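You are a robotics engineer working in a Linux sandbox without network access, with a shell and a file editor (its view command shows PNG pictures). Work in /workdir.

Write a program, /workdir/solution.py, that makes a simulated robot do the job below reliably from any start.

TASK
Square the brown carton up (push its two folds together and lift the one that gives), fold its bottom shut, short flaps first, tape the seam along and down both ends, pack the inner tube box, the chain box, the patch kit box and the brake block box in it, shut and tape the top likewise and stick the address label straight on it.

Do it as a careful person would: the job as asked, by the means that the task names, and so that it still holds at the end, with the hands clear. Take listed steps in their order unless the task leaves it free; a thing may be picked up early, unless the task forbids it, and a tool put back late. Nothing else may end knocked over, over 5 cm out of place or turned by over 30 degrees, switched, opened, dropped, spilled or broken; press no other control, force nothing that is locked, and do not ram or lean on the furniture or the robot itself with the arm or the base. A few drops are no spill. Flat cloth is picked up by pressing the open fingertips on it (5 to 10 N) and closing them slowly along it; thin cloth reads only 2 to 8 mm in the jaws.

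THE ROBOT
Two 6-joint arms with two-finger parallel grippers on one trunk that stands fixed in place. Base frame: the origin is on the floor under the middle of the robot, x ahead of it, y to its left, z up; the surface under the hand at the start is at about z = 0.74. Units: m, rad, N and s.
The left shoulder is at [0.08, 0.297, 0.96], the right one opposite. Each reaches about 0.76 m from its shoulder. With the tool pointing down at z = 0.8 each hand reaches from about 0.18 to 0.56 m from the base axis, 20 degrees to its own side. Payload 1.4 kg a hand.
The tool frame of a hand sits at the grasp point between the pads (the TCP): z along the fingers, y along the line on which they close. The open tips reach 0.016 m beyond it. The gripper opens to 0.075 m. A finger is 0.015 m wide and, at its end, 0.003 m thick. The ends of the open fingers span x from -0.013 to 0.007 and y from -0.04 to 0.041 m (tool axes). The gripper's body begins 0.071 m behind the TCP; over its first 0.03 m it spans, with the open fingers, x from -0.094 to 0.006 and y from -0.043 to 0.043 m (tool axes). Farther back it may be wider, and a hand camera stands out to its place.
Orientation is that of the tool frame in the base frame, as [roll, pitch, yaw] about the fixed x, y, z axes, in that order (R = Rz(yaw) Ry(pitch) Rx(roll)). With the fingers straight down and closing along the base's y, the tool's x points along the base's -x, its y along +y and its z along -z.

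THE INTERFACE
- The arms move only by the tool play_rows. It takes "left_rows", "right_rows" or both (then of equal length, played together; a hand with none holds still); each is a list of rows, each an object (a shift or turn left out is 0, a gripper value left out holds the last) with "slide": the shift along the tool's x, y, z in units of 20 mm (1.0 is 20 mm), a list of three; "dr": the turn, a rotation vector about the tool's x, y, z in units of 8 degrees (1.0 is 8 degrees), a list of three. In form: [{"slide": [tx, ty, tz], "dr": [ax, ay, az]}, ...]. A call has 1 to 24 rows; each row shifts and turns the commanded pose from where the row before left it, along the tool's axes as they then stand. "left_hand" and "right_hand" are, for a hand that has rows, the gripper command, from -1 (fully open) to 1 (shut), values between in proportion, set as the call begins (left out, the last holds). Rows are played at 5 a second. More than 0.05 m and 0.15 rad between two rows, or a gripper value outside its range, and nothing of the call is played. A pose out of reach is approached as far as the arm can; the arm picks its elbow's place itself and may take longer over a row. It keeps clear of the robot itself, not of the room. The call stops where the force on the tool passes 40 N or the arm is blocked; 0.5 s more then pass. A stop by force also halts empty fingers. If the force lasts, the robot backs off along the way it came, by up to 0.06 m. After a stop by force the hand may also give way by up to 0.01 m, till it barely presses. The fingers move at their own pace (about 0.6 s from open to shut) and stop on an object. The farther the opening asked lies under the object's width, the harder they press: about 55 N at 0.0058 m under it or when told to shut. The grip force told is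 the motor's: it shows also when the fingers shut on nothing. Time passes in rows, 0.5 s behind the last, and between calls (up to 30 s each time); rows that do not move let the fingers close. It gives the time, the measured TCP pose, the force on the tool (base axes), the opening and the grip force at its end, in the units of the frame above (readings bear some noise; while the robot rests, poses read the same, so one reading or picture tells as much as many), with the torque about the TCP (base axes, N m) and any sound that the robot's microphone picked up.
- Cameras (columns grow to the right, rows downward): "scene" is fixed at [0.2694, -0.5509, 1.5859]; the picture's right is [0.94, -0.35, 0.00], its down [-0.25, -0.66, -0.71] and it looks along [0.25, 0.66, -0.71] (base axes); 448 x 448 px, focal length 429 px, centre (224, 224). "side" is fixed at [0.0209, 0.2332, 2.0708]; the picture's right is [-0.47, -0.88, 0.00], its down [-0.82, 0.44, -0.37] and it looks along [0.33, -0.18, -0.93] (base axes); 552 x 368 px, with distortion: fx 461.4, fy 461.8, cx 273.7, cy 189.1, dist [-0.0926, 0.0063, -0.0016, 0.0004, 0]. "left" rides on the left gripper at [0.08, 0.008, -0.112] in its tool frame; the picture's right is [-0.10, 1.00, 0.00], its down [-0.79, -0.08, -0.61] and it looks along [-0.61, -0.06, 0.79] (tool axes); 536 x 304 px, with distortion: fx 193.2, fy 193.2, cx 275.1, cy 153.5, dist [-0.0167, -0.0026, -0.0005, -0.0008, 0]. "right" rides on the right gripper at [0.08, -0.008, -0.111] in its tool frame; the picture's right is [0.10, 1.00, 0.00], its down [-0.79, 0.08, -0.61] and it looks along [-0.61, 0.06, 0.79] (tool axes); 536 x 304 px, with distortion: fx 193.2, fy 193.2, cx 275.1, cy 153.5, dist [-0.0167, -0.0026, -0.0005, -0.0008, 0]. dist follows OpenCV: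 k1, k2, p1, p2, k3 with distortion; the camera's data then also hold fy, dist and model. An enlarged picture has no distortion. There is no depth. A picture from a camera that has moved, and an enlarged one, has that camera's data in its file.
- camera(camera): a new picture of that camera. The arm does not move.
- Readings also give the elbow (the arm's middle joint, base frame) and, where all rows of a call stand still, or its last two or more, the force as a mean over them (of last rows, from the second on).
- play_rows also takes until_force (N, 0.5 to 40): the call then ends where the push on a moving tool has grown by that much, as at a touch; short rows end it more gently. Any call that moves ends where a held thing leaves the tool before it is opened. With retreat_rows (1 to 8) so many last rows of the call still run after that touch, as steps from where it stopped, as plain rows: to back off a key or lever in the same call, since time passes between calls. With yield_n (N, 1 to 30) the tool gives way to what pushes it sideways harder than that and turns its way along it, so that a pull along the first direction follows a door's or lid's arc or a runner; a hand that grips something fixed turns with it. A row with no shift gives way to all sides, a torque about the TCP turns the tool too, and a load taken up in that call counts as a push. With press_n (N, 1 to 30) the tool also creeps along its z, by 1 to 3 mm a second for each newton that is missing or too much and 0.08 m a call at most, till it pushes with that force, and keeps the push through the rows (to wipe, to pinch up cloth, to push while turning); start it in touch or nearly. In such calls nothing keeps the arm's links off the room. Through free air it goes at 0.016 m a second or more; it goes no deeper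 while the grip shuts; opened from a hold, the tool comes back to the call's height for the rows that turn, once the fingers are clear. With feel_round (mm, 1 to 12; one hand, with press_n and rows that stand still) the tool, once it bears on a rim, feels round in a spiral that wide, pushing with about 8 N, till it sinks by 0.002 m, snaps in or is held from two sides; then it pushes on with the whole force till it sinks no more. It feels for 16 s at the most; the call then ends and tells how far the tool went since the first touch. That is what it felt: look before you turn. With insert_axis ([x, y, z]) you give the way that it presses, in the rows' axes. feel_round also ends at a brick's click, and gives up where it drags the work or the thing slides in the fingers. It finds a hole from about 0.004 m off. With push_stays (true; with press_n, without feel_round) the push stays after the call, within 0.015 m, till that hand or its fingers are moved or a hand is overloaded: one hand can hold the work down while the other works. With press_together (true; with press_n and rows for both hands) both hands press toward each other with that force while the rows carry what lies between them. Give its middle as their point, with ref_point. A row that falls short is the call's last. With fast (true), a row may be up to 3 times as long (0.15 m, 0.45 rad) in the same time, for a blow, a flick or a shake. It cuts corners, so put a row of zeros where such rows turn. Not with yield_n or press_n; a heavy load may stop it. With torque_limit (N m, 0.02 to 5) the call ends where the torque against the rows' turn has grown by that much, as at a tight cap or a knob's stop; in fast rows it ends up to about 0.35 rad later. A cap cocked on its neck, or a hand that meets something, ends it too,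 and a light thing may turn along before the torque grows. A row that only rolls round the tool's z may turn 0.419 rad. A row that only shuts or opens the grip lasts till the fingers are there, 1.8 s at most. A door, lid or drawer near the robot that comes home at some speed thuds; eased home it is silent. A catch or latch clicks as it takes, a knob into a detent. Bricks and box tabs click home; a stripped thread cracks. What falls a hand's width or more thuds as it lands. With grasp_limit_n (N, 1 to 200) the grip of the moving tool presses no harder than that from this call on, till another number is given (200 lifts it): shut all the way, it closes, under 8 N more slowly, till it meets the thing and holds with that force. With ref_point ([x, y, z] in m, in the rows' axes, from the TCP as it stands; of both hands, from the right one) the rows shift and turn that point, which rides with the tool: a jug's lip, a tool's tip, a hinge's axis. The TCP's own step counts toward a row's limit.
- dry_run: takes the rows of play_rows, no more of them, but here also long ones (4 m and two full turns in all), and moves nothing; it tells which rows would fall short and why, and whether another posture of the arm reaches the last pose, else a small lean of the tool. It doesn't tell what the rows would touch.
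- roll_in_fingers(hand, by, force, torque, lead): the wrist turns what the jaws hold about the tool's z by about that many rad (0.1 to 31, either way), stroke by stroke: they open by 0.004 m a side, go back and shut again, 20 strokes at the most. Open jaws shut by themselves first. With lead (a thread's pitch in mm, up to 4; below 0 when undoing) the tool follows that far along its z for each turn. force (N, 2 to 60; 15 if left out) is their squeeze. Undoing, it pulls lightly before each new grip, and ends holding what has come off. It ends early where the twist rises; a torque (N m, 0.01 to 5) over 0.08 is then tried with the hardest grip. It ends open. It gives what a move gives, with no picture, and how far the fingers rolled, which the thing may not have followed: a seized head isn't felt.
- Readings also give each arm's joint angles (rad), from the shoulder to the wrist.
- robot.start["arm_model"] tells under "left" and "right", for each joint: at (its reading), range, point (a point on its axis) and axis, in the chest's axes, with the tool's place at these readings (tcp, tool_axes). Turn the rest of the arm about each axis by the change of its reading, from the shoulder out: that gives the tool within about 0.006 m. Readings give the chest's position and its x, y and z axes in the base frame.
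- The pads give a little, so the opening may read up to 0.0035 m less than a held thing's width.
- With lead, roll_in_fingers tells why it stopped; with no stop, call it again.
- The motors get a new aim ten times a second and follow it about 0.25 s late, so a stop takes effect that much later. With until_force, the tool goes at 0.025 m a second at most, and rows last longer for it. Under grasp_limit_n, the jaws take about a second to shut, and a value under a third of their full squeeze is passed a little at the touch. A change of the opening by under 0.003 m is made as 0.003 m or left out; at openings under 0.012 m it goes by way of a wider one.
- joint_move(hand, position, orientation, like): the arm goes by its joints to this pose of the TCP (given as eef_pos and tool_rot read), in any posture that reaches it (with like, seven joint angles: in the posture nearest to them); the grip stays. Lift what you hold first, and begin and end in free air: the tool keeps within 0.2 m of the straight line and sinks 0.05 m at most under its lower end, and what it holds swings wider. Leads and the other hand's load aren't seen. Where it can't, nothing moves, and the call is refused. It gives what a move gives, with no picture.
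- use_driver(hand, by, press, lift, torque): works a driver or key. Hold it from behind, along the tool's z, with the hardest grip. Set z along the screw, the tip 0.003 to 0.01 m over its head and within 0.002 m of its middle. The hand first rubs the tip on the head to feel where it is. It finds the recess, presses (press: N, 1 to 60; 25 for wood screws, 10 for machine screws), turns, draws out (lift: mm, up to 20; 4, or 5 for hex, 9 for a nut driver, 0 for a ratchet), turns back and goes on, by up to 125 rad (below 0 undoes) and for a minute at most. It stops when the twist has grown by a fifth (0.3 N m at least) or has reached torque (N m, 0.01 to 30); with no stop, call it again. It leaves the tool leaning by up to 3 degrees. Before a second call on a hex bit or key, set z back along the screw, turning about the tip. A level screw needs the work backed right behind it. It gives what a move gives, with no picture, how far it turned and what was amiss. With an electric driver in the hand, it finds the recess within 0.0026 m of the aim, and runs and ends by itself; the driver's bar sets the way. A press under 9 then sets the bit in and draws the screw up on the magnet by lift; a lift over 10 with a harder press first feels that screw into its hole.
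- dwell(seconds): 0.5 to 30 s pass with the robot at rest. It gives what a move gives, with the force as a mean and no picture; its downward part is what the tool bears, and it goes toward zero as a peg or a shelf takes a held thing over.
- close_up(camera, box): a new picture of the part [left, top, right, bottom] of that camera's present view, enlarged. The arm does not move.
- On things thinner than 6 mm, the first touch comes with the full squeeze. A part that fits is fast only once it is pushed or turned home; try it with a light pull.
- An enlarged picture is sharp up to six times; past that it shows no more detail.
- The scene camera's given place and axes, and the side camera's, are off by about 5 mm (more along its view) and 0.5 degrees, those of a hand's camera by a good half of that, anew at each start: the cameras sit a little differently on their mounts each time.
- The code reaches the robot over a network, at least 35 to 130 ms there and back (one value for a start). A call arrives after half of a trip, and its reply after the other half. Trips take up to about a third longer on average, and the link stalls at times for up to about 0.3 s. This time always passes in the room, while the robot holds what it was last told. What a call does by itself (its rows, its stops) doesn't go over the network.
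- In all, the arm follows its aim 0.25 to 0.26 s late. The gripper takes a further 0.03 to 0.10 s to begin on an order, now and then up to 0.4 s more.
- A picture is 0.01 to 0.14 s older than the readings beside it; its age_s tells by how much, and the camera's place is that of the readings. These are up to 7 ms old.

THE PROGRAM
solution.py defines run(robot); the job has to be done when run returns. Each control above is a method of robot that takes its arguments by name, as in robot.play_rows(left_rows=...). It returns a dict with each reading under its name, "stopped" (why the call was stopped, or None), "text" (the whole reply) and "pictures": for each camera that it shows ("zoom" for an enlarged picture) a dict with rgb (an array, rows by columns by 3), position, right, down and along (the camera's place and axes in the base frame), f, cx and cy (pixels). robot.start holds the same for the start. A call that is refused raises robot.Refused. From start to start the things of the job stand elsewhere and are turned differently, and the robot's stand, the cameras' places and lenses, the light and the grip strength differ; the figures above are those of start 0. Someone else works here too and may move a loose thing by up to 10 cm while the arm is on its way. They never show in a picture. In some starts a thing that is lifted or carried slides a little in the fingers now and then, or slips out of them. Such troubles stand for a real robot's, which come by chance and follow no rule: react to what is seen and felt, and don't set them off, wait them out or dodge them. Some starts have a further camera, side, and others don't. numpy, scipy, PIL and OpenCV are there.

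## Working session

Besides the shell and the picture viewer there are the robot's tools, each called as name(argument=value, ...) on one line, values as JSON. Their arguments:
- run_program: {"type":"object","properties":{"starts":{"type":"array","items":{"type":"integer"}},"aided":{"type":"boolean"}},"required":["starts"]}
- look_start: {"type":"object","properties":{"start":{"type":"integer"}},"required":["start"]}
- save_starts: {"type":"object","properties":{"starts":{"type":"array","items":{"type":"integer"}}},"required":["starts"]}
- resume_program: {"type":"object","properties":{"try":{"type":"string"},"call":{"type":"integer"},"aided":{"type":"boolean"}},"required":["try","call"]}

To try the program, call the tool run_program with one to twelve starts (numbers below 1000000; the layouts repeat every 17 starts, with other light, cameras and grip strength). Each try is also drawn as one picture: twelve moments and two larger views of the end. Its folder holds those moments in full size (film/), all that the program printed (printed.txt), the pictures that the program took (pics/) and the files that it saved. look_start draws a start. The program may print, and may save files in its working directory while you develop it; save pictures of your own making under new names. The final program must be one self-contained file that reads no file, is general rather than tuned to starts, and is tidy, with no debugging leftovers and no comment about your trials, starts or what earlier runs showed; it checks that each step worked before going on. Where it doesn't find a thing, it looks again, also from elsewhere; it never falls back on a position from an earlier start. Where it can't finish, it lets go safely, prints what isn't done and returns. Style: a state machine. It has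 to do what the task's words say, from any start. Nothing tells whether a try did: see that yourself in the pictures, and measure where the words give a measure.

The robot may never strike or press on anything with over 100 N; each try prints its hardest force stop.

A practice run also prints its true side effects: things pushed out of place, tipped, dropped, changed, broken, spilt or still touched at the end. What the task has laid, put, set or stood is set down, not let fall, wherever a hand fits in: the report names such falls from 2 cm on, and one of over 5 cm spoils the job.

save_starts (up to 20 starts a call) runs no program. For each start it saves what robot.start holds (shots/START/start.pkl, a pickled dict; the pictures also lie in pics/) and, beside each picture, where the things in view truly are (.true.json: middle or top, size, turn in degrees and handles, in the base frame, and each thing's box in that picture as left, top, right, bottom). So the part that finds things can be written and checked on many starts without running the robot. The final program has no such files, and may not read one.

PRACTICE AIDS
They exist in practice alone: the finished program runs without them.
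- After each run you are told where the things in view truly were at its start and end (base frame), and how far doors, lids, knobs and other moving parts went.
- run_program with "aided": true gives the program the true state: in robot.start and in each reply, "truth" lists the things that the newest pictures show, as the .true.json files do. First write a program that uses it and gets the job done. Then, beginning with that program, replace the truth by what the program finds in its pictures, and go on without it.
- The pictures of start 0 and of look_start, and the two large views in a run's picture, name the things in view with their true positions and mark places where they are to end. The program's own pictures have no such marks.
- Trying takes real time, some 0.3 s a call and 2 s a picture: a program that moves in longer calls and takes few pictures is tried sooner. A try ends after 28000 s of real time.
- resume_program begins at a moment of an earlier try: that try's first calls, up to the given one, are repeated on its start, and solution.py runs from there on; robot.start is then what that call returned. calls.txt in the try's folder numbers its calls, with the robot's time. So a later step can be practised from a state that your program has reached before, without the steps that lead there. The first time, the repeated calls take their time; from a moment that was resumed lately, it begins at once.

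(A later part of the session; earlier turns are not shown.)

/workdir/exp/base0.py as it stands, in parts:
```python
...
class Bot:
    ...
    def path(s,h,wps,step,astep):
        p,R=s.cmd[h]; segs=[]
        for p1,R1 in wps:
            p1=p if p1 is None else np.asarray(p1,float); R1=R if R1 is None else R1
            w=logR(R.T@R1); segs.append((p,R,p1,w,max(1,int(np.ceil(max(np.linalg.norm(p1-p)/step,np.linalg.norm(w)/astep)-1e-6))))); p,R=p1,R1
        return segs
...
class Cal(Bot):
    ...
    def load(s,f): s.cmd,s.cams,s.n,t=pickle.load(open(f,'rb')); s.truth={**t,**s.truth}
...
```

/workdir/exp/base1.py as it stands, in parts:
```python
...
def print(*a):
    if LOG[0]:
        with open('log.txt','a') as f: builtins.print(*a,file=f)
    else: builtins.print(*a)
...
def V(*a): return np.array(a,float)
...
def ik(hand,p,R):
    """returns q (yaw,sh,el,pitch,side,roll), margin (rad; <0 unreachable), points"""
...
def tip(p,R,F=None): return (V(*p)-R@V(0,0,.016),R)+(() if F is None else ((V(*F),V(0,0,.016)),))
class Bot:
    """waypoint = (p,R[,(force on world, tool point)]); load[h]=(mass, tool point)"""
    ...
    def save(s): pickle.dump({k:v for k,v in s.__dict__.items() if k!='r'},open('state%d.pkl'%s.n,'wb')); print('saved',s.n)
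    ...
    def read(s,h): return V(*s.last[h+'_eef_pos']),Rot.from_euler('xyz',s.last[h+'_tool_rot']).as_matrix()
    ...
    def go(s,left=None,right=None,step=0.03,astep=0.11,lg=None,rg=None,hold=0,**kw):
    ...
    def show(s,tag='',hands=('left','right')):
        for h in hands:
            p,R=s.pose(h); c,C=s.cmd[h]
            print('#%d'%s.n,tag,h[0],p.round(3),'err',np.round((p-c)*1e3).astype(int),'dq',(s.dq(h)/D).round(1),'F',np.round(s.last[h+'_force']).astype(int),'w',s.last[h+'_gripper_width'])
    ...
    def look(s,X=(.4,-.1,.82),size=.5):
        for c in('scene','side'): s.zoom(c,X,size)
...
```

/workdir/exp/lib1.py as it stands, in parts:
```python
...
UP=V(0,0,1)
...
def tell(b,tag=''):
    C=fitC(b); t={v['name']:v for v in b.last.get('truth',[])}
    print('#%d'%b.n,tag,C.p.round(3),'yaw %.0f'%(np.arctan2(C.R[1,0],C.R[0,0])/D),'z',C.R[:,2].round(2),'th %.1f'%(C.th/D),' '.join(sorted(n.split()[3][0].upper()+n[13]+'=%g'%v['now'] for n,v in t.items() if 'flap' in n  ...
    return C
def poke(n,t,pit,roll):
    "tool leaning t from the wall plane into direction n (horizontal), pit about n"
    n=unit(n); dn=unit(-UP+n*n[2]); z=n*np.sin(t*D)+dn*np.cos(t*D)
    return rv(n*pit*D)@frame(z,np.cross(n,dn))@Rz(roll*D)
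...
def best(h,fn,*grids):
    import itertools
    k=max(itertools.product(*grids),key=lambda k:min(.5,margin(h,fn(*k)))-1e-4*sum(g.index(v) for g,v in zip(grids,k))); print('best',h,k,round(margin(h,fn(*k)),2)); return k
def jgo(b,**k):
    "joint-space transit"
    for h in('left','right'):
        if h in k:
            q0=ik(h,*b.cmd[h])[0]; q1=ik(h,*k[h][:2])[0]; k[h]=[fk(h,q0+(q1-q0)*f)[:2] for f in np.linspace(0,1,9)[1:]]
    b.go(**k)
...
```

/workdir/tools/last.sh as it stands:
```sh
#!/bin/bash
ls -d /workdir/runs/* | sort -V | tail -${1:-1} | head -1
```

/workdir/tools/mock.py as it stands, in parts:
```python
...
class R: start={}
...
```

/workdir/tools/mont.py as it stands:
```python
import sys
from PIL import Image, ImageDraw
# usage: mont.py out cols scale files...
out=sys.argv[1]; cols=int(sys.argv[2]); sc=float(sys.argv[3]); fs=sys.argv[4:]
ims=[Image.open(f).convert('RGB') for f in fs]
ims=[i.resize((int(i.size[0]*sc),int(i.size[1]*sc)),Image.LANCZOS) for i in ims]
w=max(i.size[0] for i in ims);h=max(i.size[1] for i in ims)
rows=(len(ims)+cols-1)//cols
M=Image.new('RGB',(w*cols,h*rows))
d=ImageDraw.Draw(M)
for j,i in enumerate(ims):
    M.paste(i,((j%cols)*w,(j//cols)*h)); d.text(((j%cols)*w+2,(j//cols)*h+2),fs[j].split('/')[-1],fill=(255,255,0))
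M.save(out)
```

```bash
cd /workdir && cat exp/lib1.py && cat exp/e7.py && cat tools/mk.sh tools/res.sh tools/mock.py
```

```text
from scipy.optimize import least_squares
UP=V(0,0,1)
SIDES=('left','back','right','front')
class Carton:
    def __init__(s,p,R,th): s.p,s.R,s.th=p,R,th; s.flap={}
    def side(s,n):
        "centre of inner face, outward normal, half height"
        d=V(-np.cos(s.th),np.sin(s.th),0); k=1 if n in('left','back') else -1
        c,o,h=(V(.11,0,0),V(d[1],-d[0],0),.047) if n in('left','right') else (.08*d,V(0,1,0),.0507)
        return s.p+s.R@c*k,s.R@o*k,h
    def hinge(s,n,end):
        c,o,h=s.side(n); up=s.R[:,2]*(1 if end=='top' else -1); return c+.00175*o+h*up,o,up
    def on(s,n,end,a,r,off=0,along=0):
        p,o,up=s.hinge(n,end); d=up*np.cos(a*D)-o*np.sin(a*D); m=o*np.cos(a*D)+up*np.sin(a*D)
        return p+r*d+(off+.00175)*m+along*np.cross(up,o)
def fitC(b):
    T={t['name']:t for t in b.last['truth']}; C=getattr(b,'C',None)
    C=Carton(*C[:3]) if C else Carton(V(.4,-.1,.82),np.array([[0,0,1.],[1,0,0],[0,1,0]]),90*D); R0=C.R
    for n in('left','right'):
        if 'brown carton %s wall'%n in T: C.th=T['brown carton %s wall'%n]['now']*D
    def res(x):
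        C.p=x[:3]; C.R=rv(x[3:])@R0; o=[]
        for n in SIDES:
            t=T.get('brown carton'+('' if n=='front' else ' %s wall'%n)); c,m,h=C.side(n)
            if t: o+=list(c+.00175*m-t['centre'])
            for e in('top','bottom'):
                t=T.get('brown carton %s %s flap'%(n,e))
                if t: o+=list(C.hinge(n,e)[0]-t['pivot'])
        return np.r_[o,1e-4*x[3:]]
    res(least_squares(res,np.r_[C.p,0,0,0]).x); b.C=(C.p,C.R,C.th); return C
def tell(b,tag=''):
    C=fitC(b); t={v['name']:v for v in b.last.get('truth',[])}
    print('#%d'%b.n,tag,C.p.round(3),'yaw %.0f'%(np.arctan2(C.R[1,0],C.R[0,0])/D),'z',C.R[:,2].round(2),'th %.1f'%(C.th/D),' '.join(sorted(n.split()[3][0].upper()+n[13]+'=%g'%v['now'] for n,v in t.items() if 'flap' in n and abs(v['now'])>1.5)))
    return C
def poke(n,t,pit,roll):
    "tool leaning t from the wall plane into direction n (horizontal), pit about n"
    n=unit(n); dn=unit(-UP+n*n[2]); z=n*np.sin(t*D)+dn*np.cos(t*D)
    return rv(n*pit*D)@frame(z,np.cross(n,dn))@Rz(roll*D)
def margin(h,ws): return min(ik(h,w[0],w[1])[1] for w in ws)
def best(h,fn,*grids):
    import itertools
    k=max(itertools.product(*grids),key=lambda k:min(.5,margin(h,fn(*k)))-1e-4*sum(g.index(v) for g,v in zip(grids,k))); print('best',h,k,round(margin(h,fn(*k)),2)); return k
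def jgo(b,**k):
    "joint-space transit"
    for h in('left','right'):
        if h in k:
            q0=ik(h,*b.cmd[h])[0]; q1=ik(h,*k[h][:2])[0]; k[h]=[fk(h,q0+(q1-q0)*f)[:2] for f in np.linspace(0,1,9)[1:]]
    b.go(**k)
def gofrom(self,b): pass
ROLLER=V(.1415,-.0495,0)
def gunframe(u,al):
    x=-u*np.cos(al*D)-UP*np.sin(al*D); y=UP*np.cos(al*D)-u*np.sin(al*D); return np.c_[x,y,np.cross(x,y)]
def gunw(b,roller,G,F=(0,0,0)):
    gp,gR=b.grip
    return V(*roller)+G@(gp-ROLLER),G@gR,(V(*F),gR.T@(ROLLER-gp))
def gunshow(b,tag=''):
    p,R=b.pose('right'); gp,gR=b.grip; G=R@gR.T; o=p-G@gp
    t=[t for t in b.last['truth'] if 'gun' in t['name']]
    print('#%d'%b.n,tag,'roller',(o+G@ROLLER).round(3),'z',G[:,2].round(2),'dq',(b.dq('right')/D).round(1),'F',np.round(b.last['right_force']).astype(int),'slip',[np.round(G.T@(V(*x)-o-G@m)*1e3).astype(int) for x,m in((t[0]['centre'],V(0,0,0)),(t[0]['handles'][0],V(-.093,-.017,0)))] if t else None)
    for t in b.last['truth']:
        if not any(k in t['name'] for k in('carton','box','label','gun','sheet')): print('    ',t)
def run(robot):
    b=Bot(robot,'/workdir/runs/016_start14/state76.pkl'); C=tell(b)
    c=C.p-.033*C.R[:,2]; yaw=88; c1=V(.38,-.12,.93); yaw1=35; H=(('left',1),('right',-1))
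    def w(s,c,yaw,gap,F,pit,roll,dz=0):
        n=-s*V(np.cos(yaw*D),np.sin(yaw*D),0); return tip(c-n*(.1135+.005+gap)+dz*UP,poke(n,42,pit,roll),n*F)
    k={h:best(h,lambda p,p1,r:[w(s,c,yaw,.02,0,p,r),w(s,c1,yaw1,.02,0,p1,r)],[0,15,-15,30,-30],[0,15,-15,30,-30,45,-45],[30,150]) for h,s in H}
    def both(c,yaw,gap,F,i,dp=0,dz=0): return {h:w(s,c,yaw,gap,F,k[h][i]-s*dp,k[h][2],dz) for h,s in H}
    jgo(b,**both(c,yaw,.03,0,0,dz=.07)); b.go(**both(c,yaw,.02,0,0)); b.go(**both(c,yaw,0,5,0),step=.008); tell(b); b.show()
    print([b.cmd[h][1][:,0] for h,s in H])
    for dz in(.04,.08,.115): b.go(**both(c,yaw,0,5,0,dz=dz),step=.01); tell(b)
    b.show()
    for y in np.linspace(yaw,yaw1,6)[1:]: b.go(**both(c1,y,0,5,1),step=.015)
    b.show(); dp=0
    for i in range(2):
        C=tell(b); dp+=np.cross(-C.R[:,2],UP)@C.R[:,0]/D; print(dp); b.go(**both(c1,yaw1,0,5,1,dp))
    for z in(.91,.9):
        c1[2]=z; b.go(**both(c1,yaw1,0,5,1,dp),step=.005); tell(b)
    b.go(**both(c1,yaw1,.0,0,1,dp),step=.005); b.go(**both(c1,yaw1,.025,0,1,dp),step=.005); tell(b); b.save()
#!/bin/bash
cd /workdir; cat exp/base1.py exp/lib1.py "$@" > solution.py; python3 -m py_compile solution.py
#!/bin/bash
cd /workdir; L=$(tools/last.sh); rm -f view/a.png; echo $L; cat $L/log.txt; tail -5 $L/printed.txt; python3 tools/mont.py view/a.png ${1:-3} ${2:-1} $(ls $L/pics/*.png 2>/dev/null | grep -v /000_) 2>/dev/null
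import sys,os; sys.path.insert(0,'/workdir'); os.chdir('/tmp')
import solution as S
from solution import *
class R: start={}
def call(s,name,**k):
    s.n+=1; s.last=dict(s.last)
    for h in s.sent:
        s.last[h+'_eef_pos']=s.sent[h][0]; s.last[h+'_tool_rot']=Rot.from_matrix(s.sent[h][1]).as_euler('xyz')
    s.last['stopped']=None; return s.last
Bot.call=call
for n in('look','zoom','show','carton','save','cam'): setattr(Bot,n,lambda *a,**k:None)
S.gunshow=lambda *a:None
S.print=builtins.print
if len(sys.argv)>1: R.start=pickle.load(open('/workdir/shots/%s/start.pkl'%sys.argv[1],'rb'))
run(R()); builtins.print('mock ok')
```

```bash
cd /workdir && cat exp/e8.py; echo ------; cat exp/e9.py; echo -----; cat runs/026*/log.txt; cat exp/gunrect.py; ls view; ls runs/026*/ runs/026*/pics; cat exp/lay.py
```

```text
def both(c,yaw,pit,gap,F=0,dz=0,t=50,roll=0):
    Z=Rz(yaw*D)
    return {h:tip(V(*c)+Z@V(0,s*(.1135+gap),dz),Z@Ry(-pit*D)@Rx(-s*t*D)@Rz(s*roll*D)@DOWN,Z@V(0,-s*F,0)) for h,s in(('left',1),('right',-1))}
def run(robot):
    b=Bot(robot,'/workdir/runs/016_start14/state76.pkl')
    c=V(.41,-.121,.835)
    b.go(**both(c,-2,10,.03,dz=.07))
    for t,roll in((35,0),(50,0),(65,0),(75,0),(65,-45),(50,30),(50,60),(60,60),(60,85)):
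        k=dict(t=t,roll=roll); w=b.truth['brown carton right wall']['centre']; c=V(w[0],w[1]+.112,.835)
        b.go(**both(c,-2,20,.025,**k)); b.go(**both(c,-2,20,.004,7,**k),step=.01)
        b.go(**both(c,-2,20,.004,7,dz=.015,**k),step=.005); b.carton(k); b.show()
        b.go(**both(c,-2,20,.004,7,**k),step=.005); b.go(**both(c,-2,20,.025,**k))
    b.go(left=tip((.35,.1,1.0),DOWN),right=(V(.3,-.22,1),DOWN),lg=.075)
    b.zoom('scene',V(.35,.07,1.03),.14)
------
def run(robot):
    b=Bot(robot,'/workdir/runs/025_start14/state20.pkl')
    u=-unit([1,.1,0]); P=V(.44,-.13,.7646); G=gunframe(u,65)
    b.go(right=gunw(b,P+.02*UP,G))
    for s,F in((0,8),(.02,12),(.04,16),(.06,20)):
        b.go(right=gunw(b,P+s*u,G,(0,0,-F)),step=.01,hold=5); gunshow(b,F)
        b.go(right=gunw(b,P+(s+.02)*u,G,(0,0,-F)),step=.005); gunshow(b)
    b.go(right=gunw(b,P+.13*u+.05*UP,G),step=.01); gunshow(b); b.carton()
    b.zoom('scene',P+.08*u,.25); b.zoom('side',P+.08*u,.25); b.save()
-----
#22 8 roller [ 0.43  -0.131  0.761] z [ 0.09 -1.    0.  ] dq [ 0.1 -0.8 -0.1 -1.7  4.6 -0.2] F [ 0 -1 11] slip [array([-4,  1, -5]), array([-4,  0, -4])]
#23  roller [ 0.422 -0.133  0.761] z [ 0.1  -1.    0.01] dq [ 0.1 -0.2 -0.4 -3.3  4.5 -1.1] F [4 1 5] slip [array([-3,  2, -5]), array([-4,  1, -4])]
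#24 12 roller [ 0.42  -0.134  0.76 ] z [ 0.1  -1.    0.01] dq [ 0.1 -0.6 -0.4 -5.1  7.8 -1.8] F [ 0  1 12] slip [array([-4,  3, -6]), array([-4,  1, -5])]
#25  roller [ 0.405 -0.137  0.76 ] z [ 0.1  -0.99  0.01] dq [-0.1 -0.2 -0.7 -5.3  7.8 -2.5] F [4 1 9] slip [array([-4,  3, -6]), array([-4,  0, -5])]
#26 16 roller [ 0.404 -0.139  0.759] z [ 0.1  -0.99  0.02] dq [-0.3 -0.6 -0.9 -6.5 11.1 -3.8] F [ 2  2 12] slip [array([-5,  4, -7]), array([-4,  1, -4])]
#27  roller [ 0.385 -0.141  0.758] z [ 0.1  -0.99  0.02] dq [-0.2 -0.6 -0.4 -7.1 11.  -3.6] F [ 3  1 13] slip [array([-4,  5, -6]), array([-4,  0, -4])]
#28 20 roller [ 0.381 -0.142  0.756] z [ 0.1  -0.99  0.02] dq [-0.2 -1.  -0.5 -8.3 14.3 -4.4] F [ 1  1 15] slip [array([-6,  7, -6]), array([-5,  1, -4])]
#29  roller [ 0.364 -0.146  0.755] z [ 0.1  -0.99  0.03] dq [-0.1 -0.7 -0.6 -8.6 13.9 -3.8] F [ 3  2 14] slip [array([-6,  8, -6]), array([-5,  2, -3])]
#30  roller [ 0.308 -0.155  0.805] z [ 0.09 -1.    0.04] dq [-0.4  0.5  0.2  1.  -4.3  0.2] F [ 1  1 -6] slip [array([-1, -1, -5]), array([-1, -2, -4])]
#30  C [0.4, -0.042, 0.742] -90.0 0 Wb=178 Wl=2
saved 32
import pickle,cv2,sys
sys.path.insert(0,'exp')
from base1 import *
P=pickle.load(open('runs/012_start14/gun.pkl','rb'))
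c=V(.448,-.433,0); R=Rz(5*D); s=4000
ims=[]
for i,z in((0,.794),(1,.794),(2,.787),(0,.742)):
    p=P[i]
    u,v=np.meshgrid(np.arange(-.17,.17,1/s),np.arange(.07,-.07,-1/s))
    X=np.stack([u,v,0*u],-1)@R.T+c+V(0,0,z)
    m=(proj(p,X)-.5).astype(np.float32)
    im=cv2.remap(p['rgb'],m[...,0],m[...,1],cv2.INTER_CUBIC)
    for x in np.arange(-.16,.17,.02):
        cv2.line(im,(int((x+.17)*s),0),(int((x+.17)*s),999),(0,255,255),1); cv2.putText(im,'%d'%round(x*1000),(int((x+.17)*s)+2,12),0,.4,(255,255,255))
    for y in np.arange(-.06,.07,.02):
        cv2.line(im,(0,int((.07-y)*s)),(9999,int((.07-y)*s)),(0,255,255),1); cv2.putText(im,'%d'%round(y*1000),(2,int((.07-y)*s)-2),0,.4,(255,255,255))
    ims.append(im)
cv2.imwrite('view/a.png',np.vstack(ims[:3])[...,::-1])
a.png
b.png
scene_0.png
scene_9.png
side_0.png
side_9.png
runs/026_start14/:
calls.txt
film
film.png
log.txt
pics
printed.txt
solution.py
state32.pkl

runs/026_start14/pics:
027_zoom.json
027_zoom.png
042_zoom.json
042_zoom.png
043_zoom.json
043_zoom.png
import json,glob,numpy as np,cv2,pickle
def things(s):
    T={}
    for f in sorted(glob.glob(f'/workdir/shots/{s}/pics/*.true.json')):
        for t in json.load(open(f))['things']: T[t['name']]=t
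    return T
if __name__=='__main__':
    import sys; sys.path.insert(0,'exp')
    from base1 import proj
    ims=[]
    for s in range(17):
        T=things(s); c=T.get('brown carton',{})
        st=pickle.load(open(f'shots/{s}/start.pkl','rb'))
        print(s,c.get('centre'),c.get('yaw'),'label',T.get('address label',{}).get('centre'),T.get('address label',{}).get('yaw'),'side' in st['pictures'],np.round(st['pictures']['scene']['position'],2),np.round(st['left_eef_pos'],2),np.round(st['right_eef_pos'],2))
        y,x=np.meshgrid(np.arange(.6,-.7,-1/280),np.arange(.85,0,-1/280))
        p=st['pictures'].get('side',st['pictures']['scene']); p={k:(np.array(v) if isinstance(v,list) else v) for k,v in p.items()}
        m=proj(p,np.stack([x,y,0*x+.745],-1)).astype(np.float32)
        im=cv2.remap(p['rgb'],m[...,0],m[...,1],cv2.INTER_LINEAR); cv2.putText(im,str(s),(2,15),0,.5,(255,255,0))
        for yy in(.3,0,-.3): cv2.circle(im,(int((.6-yy)*280),int((.85-.06)*280)),3,(0,255,0),-1)
        ims.append(im)
    ims+=[0*im]*3
    cv2.imwrite('view/a.png',np.vstack([np.hstack(ims[i:i+5]) for i in range(0,20,5)])[...,::-1])
```

```bash
cd /workdir && ls runs/012_start14/pics runs/025_start14/pics runs/024_start14/pics && python3 - <<'E'
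import pickle,cv2,numpy as np
P=pickle.load(open('runs/012_start14/gun.pkl','rb'))
print(len(P),[p['rgb'].shape for p in P])
ims=[p['rgb'] for p in P]
while len(ims)%2: ims.append(0*ims[0])
cv2.imwrite('view/a.png',np.vstack([np.hstack(ims[i:i+2]) for i in range(0,len(ims),2)])[...,::-1])
E
```

```text
runs/012_start14/pics:
000_left.json
000_left.png
000_right.json
000_right.png
000_scene.json
000_scene.png
000_side.json
000_side.png
002_zoom.json
002_zoom.png
005_zoom.json
005_zoom.png
007_zoom.json
007_zoom.png
009_zoom.json
009_zoom.png
012_zoom.json
012_zoom.png
013_zoom.json
013_zoom.png

runs/024_start14/pics:
000_left.json
000_left.png
000_right.json
000_right.png
000_scene.json
000_scene.png
000_side.json
000_side.png
011_zoom.json
011_zoom.png
012_zoom.json
012_zoom.png

runs/025_start14/pics:
015_zoom.json
015_zoom.png
017_zoom.json
017_zoom.png
022_zoom.json
022_zoom.png
024_zoom.json
024_zoom.png
025_zoom.json
025_zoom.png
4 [(306, 536, 3), (306, 536, 3), (306, 536, 3), (306, 536, 3)]
```

View /workdir/view/a.png

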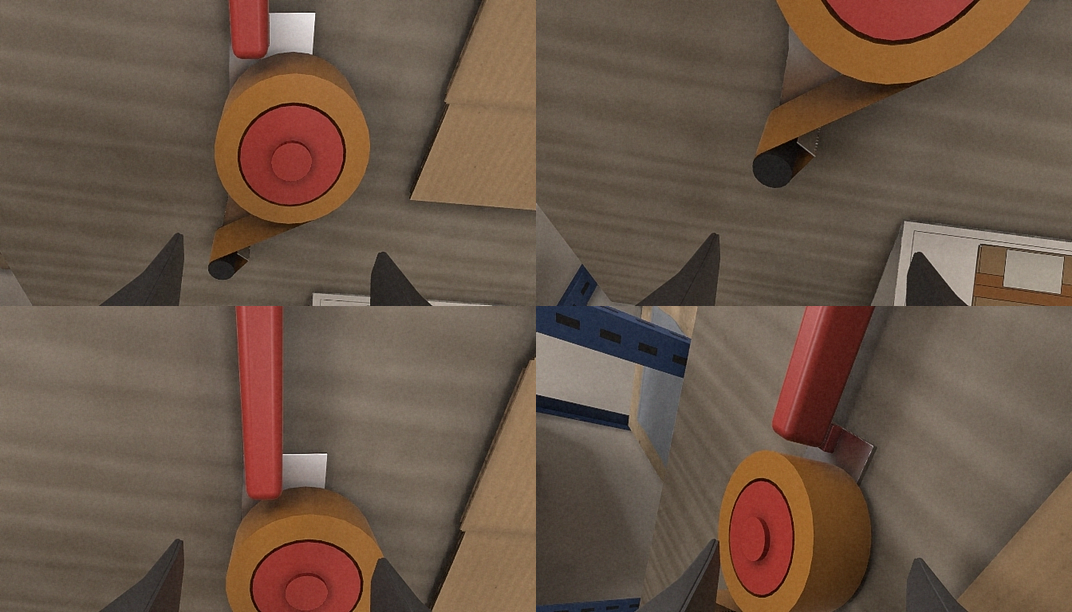

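```bash
cd /workdir && cat >> exp/lib1.py <<'E'
HS=(('left',1),('right',-1))
def wallw(s,c,yaw,half,gap,F,pit,roll,dz=0,t=42):
    n=-s*V(np.cos(yaw*D),np.sin(yaw*D),0); return tip(c-n*(half+.005+gap)+dz*UP,poke(n,t,pit,roll),n*F)
def yawof(v): return np.arctan2(v[1],v[0])/D
E
cat > exp/e10.py <<'E'
def run(robot):
    b=Bot(robot,'/workdir/runs/016_start14/state76.pkl'); C=tell(b)
    c=C.p-.033*C.R[:,2]-.05*UP; yaw=yawof(C.R[:,0]); yaw1=120; c1=V(.37,-.08,.92)-.05*V(np.sin(yaw1*D),-np.cos(yaw1*D),0); cm=V(.33,-.11,.92)
    k={h:best(h,lambda p,p1,r:[wallw(s,c,yaw,.1135,.03,0,s*p,r),wallw(s,cm,yaw,.1135,0,0,s*p1,r),wallw(s,c1,yaw1,.1135,.02,0,s*p1,r)],[45,30,15],[0,10,20,30,45],[30 if s>0 else -30]) for h,s in HS}
    def both(c,yaw,gap,F,i,dz=0): return {h:wallw(s,c,yaw,.1135,gap,F,s*(k[h][0]*(1-i)+i*k[h][1]),k[h][2],dz) for h,s in HS}
    print([w[1][:,0] for w in both(c,yaw,0,0,0).values()])
    jgo(b,**both(c,yaw,.03,0,0,dz=.07)); b.go(**both(c,yaw,.02,0,0)); b.go(**both(c,yaw,0,5,0),step=.008); tell(b); b.show()
    for f in(.25,.5,.75,1): b.go(**both(c+(cm-c)*f,yaw,0,5,f),step=.01); tell(b)
    b.show()
    for f in(.33,.66,1): b.go(**both(cm+(c1-cm)*f,yaw+(yaw1-yaw)*f,0,5,1),step=.015)
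    tell(b); b.show()
    for z in(.91,.9):
        c1[2]=z; b.go(**both(c1,yaw1,0,5,1),step=.005); tell(b)
    b.go(**both(c1,yaw1,.0,0,1),step=.005); b.go(**both(c1,yaw1,.025,0,1),step=.005); tell(b); b.save()
E
python3 - <<'E'
import sys; sys.path.insert(0,'/workdir/exp')
exec(open('/workdir/exp/base1.py').read()+open('/workdir/exp/lib1.py').read())
for n in((0,-1,0),(0,1,0)):
  for r in(0,30,150,-30): print(n,r,poke(n,42,0,r)[:,0],poke(n,42,30,r)[:,2])
E
```

```text
(0, -1, 0) 0 [1. 0. 0.] [ 0.3716 -0.6691 -0.6436]
(0, -1, 0) 30 [ 0.866  -0.3716  0.3346] [ 0.3716 -0.6691 -0.6436]
(0, -1, 0) 150 [-0.866  -0.3716  0.3346] [ 0.3716 -0.6691 -0.6436]
(0, -1, 0) -30 [ 0.866   0.3716 -0.3346] [ 0.3716 -0.6691 -0.6436]
(0, 1, 0) 0 [-1.  0.  0.] [-0.3716  0.6691 -0.6436]
(0, 1, 0) 30 [-0.866   0.3716  0.3346] [-0.3716  0.6691 -0.6436]
(0, 1, 0) 150 [0.866  0.3716 0.3346] [-0.3716  0.6691 -0.6436]
(0, 1, 0) -30 [-0.866  -0.3716 -0.3346] [-0.3716  0.6691 -0.6436]
```

```bash
cd /workdir && sed -i 's/\[30 if s>0 else -30\]/[150 if s>0 else 30]/' exp/e10.py && tools/mk.sh exp/e10.py && python3 tools/mock.py | grep -v '^#'
```

```text
best left (45, 45, 150) 0.39
best right (45, 45, 30) 0.48
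[array([-0.8603, -0.3446, -0.3758]), array([-0.8368,  0.3982, -0.3758])]
mock ok
```

```bash
cd /workdir && sed -i 's/min(.5,margin(h,fn(\*k)))/min(.15,margin(h,fn(*k)))/' exp/lib1.py && tools/mk.sh exp/e10.py && python3 tools/mock.py | grep -v '^#'
```

```text
best left (45, 0, 150) 0.2
best right (45, 30, 30) 0.29
[array([-0.8603, -0.3446, -0.3758]), array([-0.8368,  0.3982, -0.3758])]
mock ok
```

resume_program(try="016_start14", call=76, aided=true)

```text
start 14: the program ran to its end; ended at 166 s after 14 calls; force stops 0; side effects: none; picture: runs/027_start14/film.png
truly, at the start (base frame, m): brown carton middle [0.4, -0.04, 0.742], turned -90.0 degrees; inner tube box middle [0.32, 0.155, 0.761], turned 2.0 degrees; brown carton inside top [0.355, -0.04, 0.823], turned -90.0 degrees; chain box middle [0.298, 0.248, 0.755], turned 59.0 degrees; patch kit box middle [0.45, 0.15, 0.752], turned -93.0 degrees; brake block box middle [0.423, 0.265, 0.755], turned -76.0 degrees; address label middle [0.575, 0.19, 0.815], turned -90.0 degrees; brown carton left bottom flap middle [0.313, -0.01, 0.748], turned to 0.0 degrees (shut 90.0, open 0.0); brown carton front bottom flap middle [0.309, -0.04, 0.742], turned to 0.0 degrees (shut 90.0, open 0.0); brown carton back bottom flap middle [0.309, -0.2, 0.751], turned to 0.0 degrees (shut 90.0, open 0.0); brown carton left wall middle [0.4, -0.01, 0.748], turned to 2.0 degrees (shut 90.0, open 0.0); brown carton right bottom flap middle [0.312, -0.23, 0.745], turned to -0.0 degrees (shut 90.0, open 0.0); brown carton back wall middle [0.4, -0.2, 0.751], turned to 178.0 degrees (shut 90.0, open 0.0); brown carton right wall middle [0.4, -0.23, 0.745], turned to 2.0 degrees (shut 90.0,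 open 0.0); brown carton left top flap middle [0.487, -0.01, 0.748], turned to 0.0 degrees (shut 90.0, open 0.0); brown carton front top flap middle [0.491, -0.04, 0.742], turned to 0.0 degrees (shut 90.0, open 0.0)
truly, at the end (base frame, m): brown carton middle [0.385, -0.071, 0.742], turned -95.0 degrees; inner tube box middle [0.32, 0.155, 0.761], turned 2.0 degrees; chain box middle [0.298, 0.248, 0.755], turned 59.0 degrees; patch kit box middle [0.45, 0.15, 0.752], turned -93.0 degrees; brake block box middle [0.423, 0.265, 0.755], turned -76.0 degrees; address label middle [0.575, 0.19, 0.815], turned -90.0 degrees; brown carton right wall middle [0.374, -0.207, 0.819], turned to 72.0 degrees (shut 90.0, open 0.0); brown carton left bottom flap middle [0.306, 0.023, 0.82], turned to 0.0 degrees (shut 90.0, open 0.0); brown carton right top flap middle [0.461, -0.214, 0.819], turned to -0.0 degrees (shut 90.0, open 0.0); brown carton back wall middle [0.381, -0.12, 0.898], turned to 108.0 degrees (shut 90.0, open 0.0); brown carton back top flap middle [0.472, -0.128, 0.898], turned to 0.1 degrees (shut 90.0, open 0.0); brown carton back bottom flap middle [0.29, -0.112, 0.897], turned to 0.3 degrees (shut 90.0, open 0.0); brown carton right bottom flap middle [0.287, -0.199, 0.819], turned to 0.0 degrees (shut 90.0, open 0.0); brown carton left wall middle [0.393, 0.016, 0.82], turned to 72.0 degrees (shut 90.0, open 0.0); brown carton front bottom flap middle [0.294, -0.063, 0.742], turned to 0.2 degrees (shut 90.0, open 0.0); brown carton left top flap middle [0.48, 0.009, 0.82], turned to 0.0 degrees (shut 90.0, open 0.0)
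truly, parts that move: brown carton left bottom flap turns from 90 (shut) to 0 (open) degrees: 0 at the start, 0 to 0 on the way, 0 at the end; brown carton front bottom flap turns from 90 (shut) to 0 (open) degrees: 0 at the start, 0 to 0.2 on the way, 0.2 at the end; brown carton back bottom flap turns from 90 (shut) to 0 (open) degrees: 0 at the start, 0 to 0.3 on the way, 0.3 at the end; brown carton left wall turns from 90 (shut) to 0 (open) degrees: 2 at the start, 2 to 85.8 on the way, 72 at the end; brown carton right bottom flap turns from 90 (shut) to 0 (open) degrees: -0 at the start, -0 to 0.1 on the way, 0 at the end; brown carton back wall turns from 90 (shut) to 0 (open) degrees: 178 at the start, 94.2 to 178 on the way, 108 at the end; brown carton right wall turns from 90 (shut) to 0 (open) degrees: 2 at the start, 2 to 85.8 on the way, 72 at the end; brown carton left top flap turns from 90 (shut) to 0 (open) degrees: 0 at the start, 0 to 0 on the way, 0 at the end
```

```bash
cd /workdir && tools/res.sh
```

```text
/workdir/runs/027_start14
#76  [ 0.41  -0.122  0.823] yaw 88 z [ 1.   -0.03 -0.  ] th 85.8 
best left (45, 0, 150) 0.2
best right (45, 30, 30) 0.29
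[array([-0.8604, -0.3443, -0.3758]), array([-0.8367,  0.3985, -0.3758])]
#79  [ 0.412 -0.133  0.829] yaw 88 z [ 1.   -0.03  0.  ] th 74.6 
#79  l [0.372 0.003 0.789] err [ 0 -6  7] dq [ 0.2 -0.2  0.   1.4  1.2  1.4] F [-1  4  3] w 0.0
#79  r [ 0.359 -0.245  0.783] err [-5  5  1] dq [-0.1  0.  -0.1  0.1 -1.8 -1.6] F [ 0 -4  2] w 0.0
#80  [ 0.407 -0.128  0.832] yaw 86 z [ 1.   -0.08  0.  ] th 64.0 
#81  [ 0.397 -0.113  0.833] yaw 85 z [ 1.   -0.08  0.  ] th 63.6 
#82  [ 0.387 -0.099  0.835] yaw 85 z [ 1.   -0.08 -0.  ] th 63.6 
#83  [ 0.383 -0.096  0.82 ] yaw 85 z [ 1.   -0.08 -0.  ] th 72.0 
#83  l [0.338 0.01  0.937] err [ 4 -9  5] dq [-0.3 -0.2  0.9 -2.2  1.   0.4] F [-1 -1 -1] w 0.0
#83  r [ 0.317 -0.229  0.936] err [-3 10  6] dq [ 0.3 -0.1  0.4 -1.5  0.   0.1] F [ 0 -1 -3] w 0.0
#86  [ 0.383 -0.096  0.82 ] yaw 85 z [ 1.   -0.08 -0.  ] th 72.0 
#86  l [ 0.267 -0.004  0.944] err [  5 -11  12] dq [ 0.2  0.6  0.2  0.4 -1.8  2.2] F [ 4 -2  1] w 0.0
#86  r [ 0.379 -0.21   0.939] err [-7 10  9] dq [ 0.1 -0.5  0.7 -2.   0.3  1.5] F [-6  1  0] w 0.0
#87  [ 0.383 -0.096  0.82 ] yaw 85 z [ 1.   -0.08 -0.  ] th 72.0 
#88  [ 0.383 -0.096  0.82 ] yaw 85 z [ 1.   -0.08 -0.  ] th 72.0 
#90  [ 0.383 -0.096  0.82 ] yaw 85 z [ 1.   -0.08 -0.  ] th 72.0 
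saved 90
```

```bash
cd /workdir && cat >> exp/lib1.py <<'E'
def chain(h,sets):
    "DP over candidate lists"
    Q=[];Cs=[]
    for ws in sets:
        r=[ik(h,w[0],w[1]) for w in ws]; Q.append(np.array([x[0] for x in r])); m=np.array([x[1] for x in r]); Cs.append(20*np.clip(.3-m,0,9)**2+100*(m<.06))
    c=Cs[0]; back=[]
    for i in range(1,len(sets)):
        T=c[:,None]+((Q[i-1][:,None]-Q[i][None])**2).sum(-1); back.append(T.argmin(0)); c=T.min(0)+Cs[i]
    j=[c.argmin()]
    for bk in back[::-1]: j.append(bk[j[-1]])
    j=j[::-1]; print('chain',h,round(c.min(),2),j); return j
E
cat > exp/e10.py <<'E'
def run(robot):
    b=Bot(robot,'/workdir/runs/016_start14/state76.pkl'); C=tell(b)
    c=C.p+.025*UP; yaw=yawof(C.R[:,0]); c1=V(.39,-.08,.895)
    path=[(c,yaw,0),(c+.03*UP,yaw,0)]+[(V(.39,-.1,.915),yaw,a) for a in(15,30,45,60,75,90)]+[(c1,yaw,90)]
    O={'left':[(t,p,r) for t in range(60,121,10) for p in(50,) for r in(90,-90)],'right':[(60,-p,r) for p in range(-15,76,15) for r in(0,30,60)]}
    def w(h,s,x,o,gap=0,F=0,dz=0): return wallw(s,x[0],x[1],.1135,gap,F,o[1]-(x[2] if s>0 else 0),o[2],dz,o[0])
    J={h:chain(h,[[w(h,s,x,o) for o in O[h]] for x in path]) for h,s in HS}
    print({h:[O[h][j] for j in J[h]] for h in J})
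    def both(i,gap,F,dz=0): return {h:w(h,s,path[i],O[h][J[h][i]],gap,F,dz) for h,s in HS}
    jgo(b,**both(0,.03,0,dz=.07),lg=.055); b.go(**both(0,.02,0)); b.go(**both(0,0,9),step=.008); tell(b); b.show(); b.look()
    for i in range(1,len(path)): b.go(**both(i,0,9),step=.015); tell(b)
    b.show()
    for z in(-.015,-.03): b.go(**both(-1,0,9,z),step=.005); tell(b)
    b.go(**both(-1,0,0,z),step=.005); b.go(**both(-1,.025,0,z),step=.005); tell(b); b.save()
E
tools/mk.sh exp/e10.py && python3 tools/mock.py | grep -v '^#'
```

```text
chain left 1.19 [np.int64(1), np.int64(1), np.int64(3), np.int64(3), np.int64(3), np.int64(3), np.int64(3), np.int64(3), np.int64(3)]
chain right 0.11 [np.int64(3), np.int64(3), np.int64(3), np.int64(3), np.int64(3), np.int64(3), np.int64(3), np.int64(3), np.int64(3)]
{'left': [(60, 50, -90), (60, 50, -90), (70, 50, -90), (70, 50, -90), (70, 50, -90), (70, 50, -90), (70, 50, -90), (70, 50, -90), (70, 50, -90)], 'right': [(60, 0, 0), (60, 0, 0), (60, 0, 0), (60, 0, 0), (60, 0, 0), (60, 0, 0), (60, 0, 0), (60, 0, 0), (60, 0, 0)]}
mock ok
```

resume_program(try="016_start14", call=76, aided=true)

```text
start 14: the program ran to its end; ended at 171 s after 17 calls; force stops 0; side effects: none; picture: runs/028_start14/film.png
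truly, at the start (base frame, m): brown carton middle [0.4, -0.04, 0.742], turned -90.0 degrees; inner tube box middle [0.32, 0.155, 0.761], turned 2.0 degrees; brown carton inside top [0.355, -0.04, 0.823], turned -90.0 degrees; chain box middle [0.298, 0.248, 0.755], turned 59.0 degrees; patch kit box middle [0.45, 0.15, 0.752], turned -93.0 degrees; brake block box middle [0.423, 0.265, 0.755], turned -76.0 degrees; address label middle [0.575, 0.19, 0.815], turned -90.0 degrees; brown carton left bottom flap middle [0.313, -0.01, 0.748], turned to 0.0 degrees (shut 90.0, open 0.0); brown carton front bottom flap middle [0.309, -0.04, 0.742], turned to 0.0 degrees (shut 90.0, open 0.0); brown carton back bottom flap middle [0.309, -0.2, 0.751], turned to 0.0 degrees (shut 90.0, open 0.0); brown carton left wall middle [0.4, -0.01, 0.748], turned to 2.0 degrees (shut 90.0, open 0.0); brown carton right bottom flap middle [0.312, -0.23, 0.745], turned to -0.0 degrees (shut 90.0, open 0.0); brown carton back wall middle [0.4, -0.2, 0.751], turned to 178.0 degrees (shut 90.0, open 0.0); brown carton right wall middle [0.4, -0.23, 0.745], turned to 2.0 degrees (shut 90.0, open 0.0); brown carton left top flap middle [0.487, -0.01, 0.748], turned to 0.0 degrees (shut 90.0, open 0.0); brown carton front top flap middle [0.491, -0.04, 0.742], turned to 0.0 degrees (shut 90.0, open 0.0)
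truly, at the end (base frame, m): inner tube box middle [0.32, 0.155, 0.761], turned 2.0 degrees; brown carton inside top [0.336, -0.037, 0.823], turned -93.0 degrees; chain box middle [0.298, 0.248, 0.755], turned 59.0 degrees; patch kit box middle [0.45, 0.15, 0.752], turned -93.0 degrees; brake block box middle [0.423, 0.265, 0.755], turned -76.0 degrees; address label middle [0.575, 0.19, 0.815], turned -90.0 degrees; brown carton left wall middle [0.385, 0.046, 0.82], turned to 70.3 degrees (shut 90.0, open 0.0); brown carton right wall middle [0.373, -0.178, 0.818], turned to 70.3 degrees (shut 90.0, open 0.0); brown carton left top flap middle [0.472, 0.041, 0.82], turned to -0.4 degrees (shut 90.0, open 0.0); brown carton right top flap middle [0.46, -0.182, 0.818], turned to -0.0 degrees (shut 90.0, open 0.0); brown carton left bottom flap middle [0.297, 0.05, 0.82], turned to 0.0 degrees (shut 90.0, open 0.0); brown carton right bottom flap middle [0.286, -0.173, 0.818], turned to 0.0 degrees (shut 90.0, open 0.0); brown carton back wall middle [0.377, -0.093, 0.896], turned to 109.7 degrees (shut 90.0, open 0.0); brown carton back top flap middle [0.469, -0.098, 0.896], turned to 0.0 degrees (shut 90.0, open 0.0); brown carton back bottom flap middle [0.286, -0.088, 0.896], turned to 0.1 degrees (shut 90.0, open 0.0); brown carton front top flap middle [0.471, -0.044, 0.743], turned to 1.2 degrees (shut 90.0, open 0.0)
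truly, parts that move: brown carton left bottom flap turns from 90 (shut) to 0 (open) degrees: 0 at the start, 0 to 0 on the way, 0 at the end; brown carton front bottom flap turns from 90 (shut) to 0 (open) degrees: 0 at the start, 0 to 0.2 on the way, 0.2 at the end; brown carton back bottom flap turns from 90 (shut) to 0 (open) degrees: 0 at the start, 0 to 0.1 on the way, 0.1 at the end; brown carton left wall turns from 90 (shut) to 0 (open) degrees: 2 at the start, 2 to 86.8 on the way, 70.3 at the end; brown carton right bottom flap turns from 90 (shut) to 0 (open) degrees: -0 at the start, -0 to 0.1 on the way, 0 at the end; brown carton back wall turns from 90 (shut) to 0 (open) degrees: 178 at the start, 93.2 to 178 on the way, 109.7 at the end; brown carton right wall turns from 90 (shut) to 0 (open) degrees: 2 at the start, 2 to 86.8 on the way, 70.3 at the end; brown carton left top flap turns from 90 (shut) to 0 (open) degrees: 0 at the start, -0.4 to 0 on the way, -0.4 at the end
```

```bash
cd /workdir && tools/res.sh
```

```text
/workdir/runs/028_start14
#76  [ 0.41  -0.122  0.823] yaw 88 z [ 1.   -0.03 -0.  ] th 85.8 
chain left 1.19 [np.int64(1), np.int64(1), np.int64(3), np.int64(3), np.int64(3), np.int64(3), np.int64(3), np.int64(3), np.int64(3)]
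chain right 0.11 [np.int64(3), np.int64(3), np.int64(3), np.int64(3), np.int64(3), np.int64(3), np.int64(3), np.int64(3), np.int64(3)]
{'left': [(60, 50, -90), (60, 50, -90), (70, 50, -90), (70, 50, -90), (70, 50, -90), (70, 50, -90), (70, 50, -90), (70, 50, -90), (70, 50, -90)], 'right': [(60, 0, 0), (60, 0, 0), (60, 0, 0), (60, 0, 0), (60, 0, 0), (60, 0, 0), (60, 0, 0), (60, 0, 0), (60, 0, 0)]}
#79  [ 0.418 -0.123  0.823] yaw 91 z [ 1.    0.01 -0.  ] th 86.8 
#79  l [0.404 0.002 0.862] err [-4 -8  9] dq [ 0.5 -0.   0.1  2.   2.8  0.9] F [-4 13  6] w 0.0549
#79  r [ 0.405 -0.251  0.859] err [-1  4  2] dq [-0.5 -0.1  0.2 -1.5 -3.4 -1.5] F [  5 -13  -3] w 0.0
#82  [ 0.418 -0.123  0.849] yaw 91 z [ 1.    0.03 -0.01] th 85.2 
#83  [ 0.393 -0.09   0.876] yaw 101 z [ 0.92  0.12 -0.36] th 65.9 
#84  [ 0.39  -0.088  0.877] yaw 101 z [ 0.9   0.13 -0.41] th 66.3 
#85  [ 0.388 -0.086  0.875] yaw 99 z [ 0.9   0.12 -0.42] th 66.6 
#86  [ 0.383 -0.085  0.873] yaw 98 z [ 0.9   0.09 -0.43] th 64.5 
#87  [ 0.381 -0.085  0.871] yaw 99 z [ 0.91  0.09 -0.4 ] th 63.0 
#88  [ 0.378 -0.086  0.87 ] yaw 99 z [ 0.93  0.1  -0.36] th 60.2 
#89  [ 0.385 -0.064  0.843] yaw 89 z [ 1.   -0.01 -0.01] th 60.2 
#89  l [0.402 0.043 0.909] err [  4 -10  10] dq [-0.1  0.2 -0.7 -0.5  0.4 -1. ] F [-6  0  2] w 0.0549
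#89  r [ 0.382 -0.205  0.913] err [-4  8 10] dq [-0.2  0.2 -0.4  1.7 -1.6 -1.3] F [ 2 -4 -1] w 0.0
#90  [ 0.38  -0.064  0.839] yaw 87 z [ 1.   -0.05 -0.  ] th 60.0 
#91  [ 0.378 -0.067  0.837] yaw 87 z [ 1.   -0.06  0.  ] th 58.1 
#93  [ 0.379 -0.066  0.819] yaw 87 z [ 1.   -0.05 -0.  ] th 70.3 
saved 93
```

View /workdir/view/a.png

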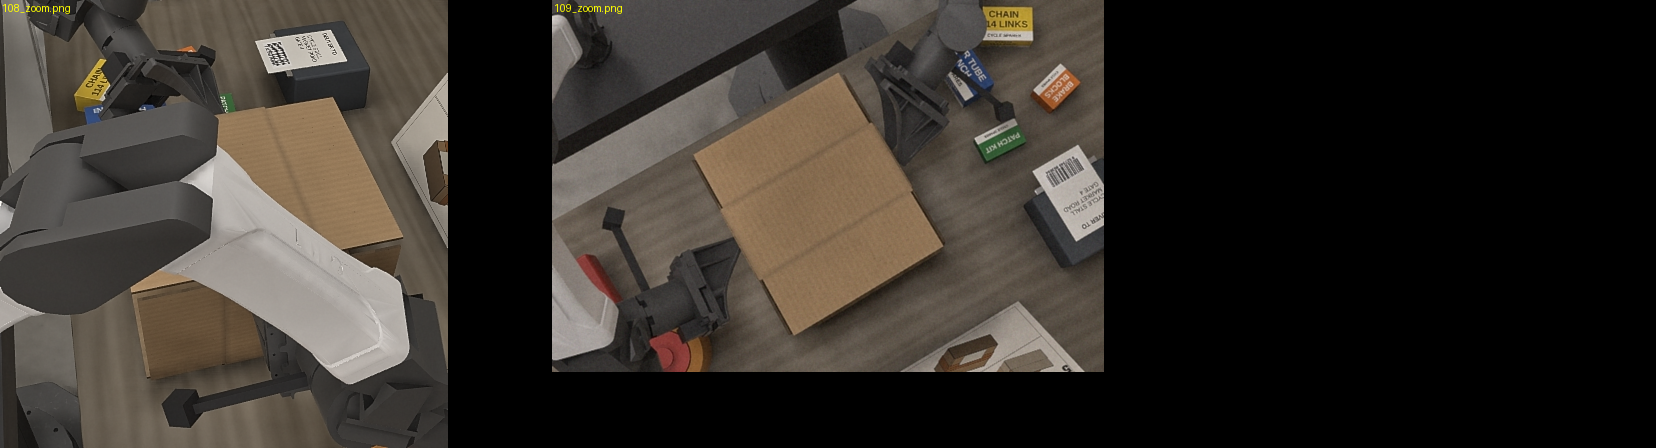

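```bash
cd /workdir && sed -i 's/,0,9)/,-.005,16)/g; s/,0,9,z)/,-.005,16,z)/; s/; b.look()//' exp/e10.py && sed -i 's/b.go(\*\*both(i,-.005,16),step=.015); tell(b)/&; b.show()/' exp/e10.py && tools/mk.sh exp/e10.py && python3 tools/mock.py | tail -1
```

```text
mock ok
```

resume_program(try="016_start14", call=76, aided=true)

```text
start 14: the program ran to its end; ended at 171 s after 15 calls; force stops 0; side effects: spares carton back is still touched; picture: runs/029_start14/film.png
truly, at the start (base frame, m): brown carton middle [0.4, -0.04, 0.742], turned -90.0 degrees; inner tube box middle [0.32, 0.155, 0.761], turned 2.0 degrees; brown carton inside top [0.355, -0.04, 0.823], turned -90.0 degrees; chain box middle [0.298, 0.248, 0.755], turned 59.0 degrees; patch kit box middle [0.45, 0.15, 0.752], turned -93.0 degrees; brake block box middle [0.423, 0.265, 0.755], turned -76.0 degrees; address label middle [0.575, 0.19, 0.815], turned -90.0 degrees; brown carton left bottom flap middle [0.313, -0.01, 0.748], turned to 0.0 degrees (shut 90.0, open 0.0); brown carton front bottom flap middle [0.309, -0.04, 0.742], turned to 0.0 degrees (shut 90.0, open 0.0); brown carton back bottom flap middle [0.309, -0.2, 0.751], turned to 0.0 degrees (shut 90.0, open 0.0); brown carton left wall middle [0.4, -0.01, 0.748], turned to 2.0 degrees (shut 90.0, open 0.0); brown carton right bottom flap middle [0.312, -0.23, 0.745], turned to -0.0 degrees (shut 90.0, open 0.0); brown carton back wall middle [0.4, -0.2, 0.751], turned to 178.0 degrees (shut 90.0, open 0.0); brown carton right wall middle [0.4, -0.23, 0.745], turned to 2.0 degrees (shut 90.0, open 0.0); brown carton left top flap middle [0.487, -0.01, 0.748], turned to 0.0 degrees (shut 90.0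, open 0.0); brown carton front top flap middle [0.491, -0.04, 0.742], turned to 0.0 degrees (shut 90.0, open 0.0)
truly, at the end (base frame, m): inner tube box middle [0.32, 0.155, 0.761], turned 2.0 degrees; brown carton inside top [0.345, -0.054, 0.824], turned -93.0 degrees; chain box middle [0.298, 0.248, 0.755], turned 59.0 degrees; patch kit box middle [0.45, 0.15, 0.752], turned -93.0 degrees; brake block box middle [0.423, 0.265, 0.755], turned -76.0 degrees; address label middle [0.575, 0.19, 0.815], turned -90.0 degrees; brown carton right wall middle [0.383, -0.17, 0.824], turned to 88.3 degrees (shut 90.0, open 0.0); brown carton left wall middle [0.395, 0.053, 0.824], turned to 88.3 degrees (shut 90.0, open 0.0); brown carton right top flap middle [0.471, -0.175, 0.823], turned to -0.0 degrees (shut 90.0, open 0.0); brown carton back wall middle [0.389, -0.06, 0.905], turned to 91.7 degrees (shut 90.0, open 0.0); brown carton right bottom flap middle [0.296, -0.165, 0.823], turned to 0.1 degrees (shut 90.0, open 0.0); brown carton left top flap middle [0.483, 0.049, 0.824], turned to -0.0 degrees (shut 90.0, open 0.0); brown carton left bottom flap middle [0.308, 0.058, 0.824], turned to -0.0 degrees (shut 90.0, open 0.0); brown carton back top flap middle [0.48, -0.065, 0.905], turned to 0.1 degrees (shut 90.0, open 0.0); brown carton back bottom flap middle [0.298, -0.055, 0.905], turned to 0.1 degrees (shut 90.0, open 0.0); brown carton front top flap middle [0.481, -0.061, 0.742], turned to 0.2 degrees (shut 90.0, open 0.0)
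truly, parts that move: brown carton left bottom flap turns from 90 (shut) to 0 (open) degrees: 0 at the start, 0 to 0 on the way, -0 at the end; brown carton front bottom flap turns from 90 (shut) to 0 (open) degrees: 0 at the start, 0 to 0.2 on the way, 0.2 at the end; brown carton back bottom flap turns from 90 (shut) to 0 (open) degrees: 0 at the start, 0 to 0.1 on the way, 0.1 at the end; brown carton left wall turns from 90 (shut) to 0 (open) degrees: 2 at the start, 2 to 88.3 on the way, 88.3 at the end; brown carton right bottom flap turns from 90 (shut) to 0 (open) degrees: -0 at the start, -0 to 0.1 on the way, 0.1 at the end; brown carton back wall turns from 90 (shut) to 0 (open) degrees: 178 at the start, 91.7 to 178 on the way, 91.7 at the end; brown carton right wall turns from 90 (shut) to 0 (open) degrees: 2 at the start, 2 to 88.3 on the way, 88.3 at the end; brown carton left top flap turns from 90 (shut) to 0 (open) degrees: 0 at the start, 0 to 0 on the way, -0 at the end
```

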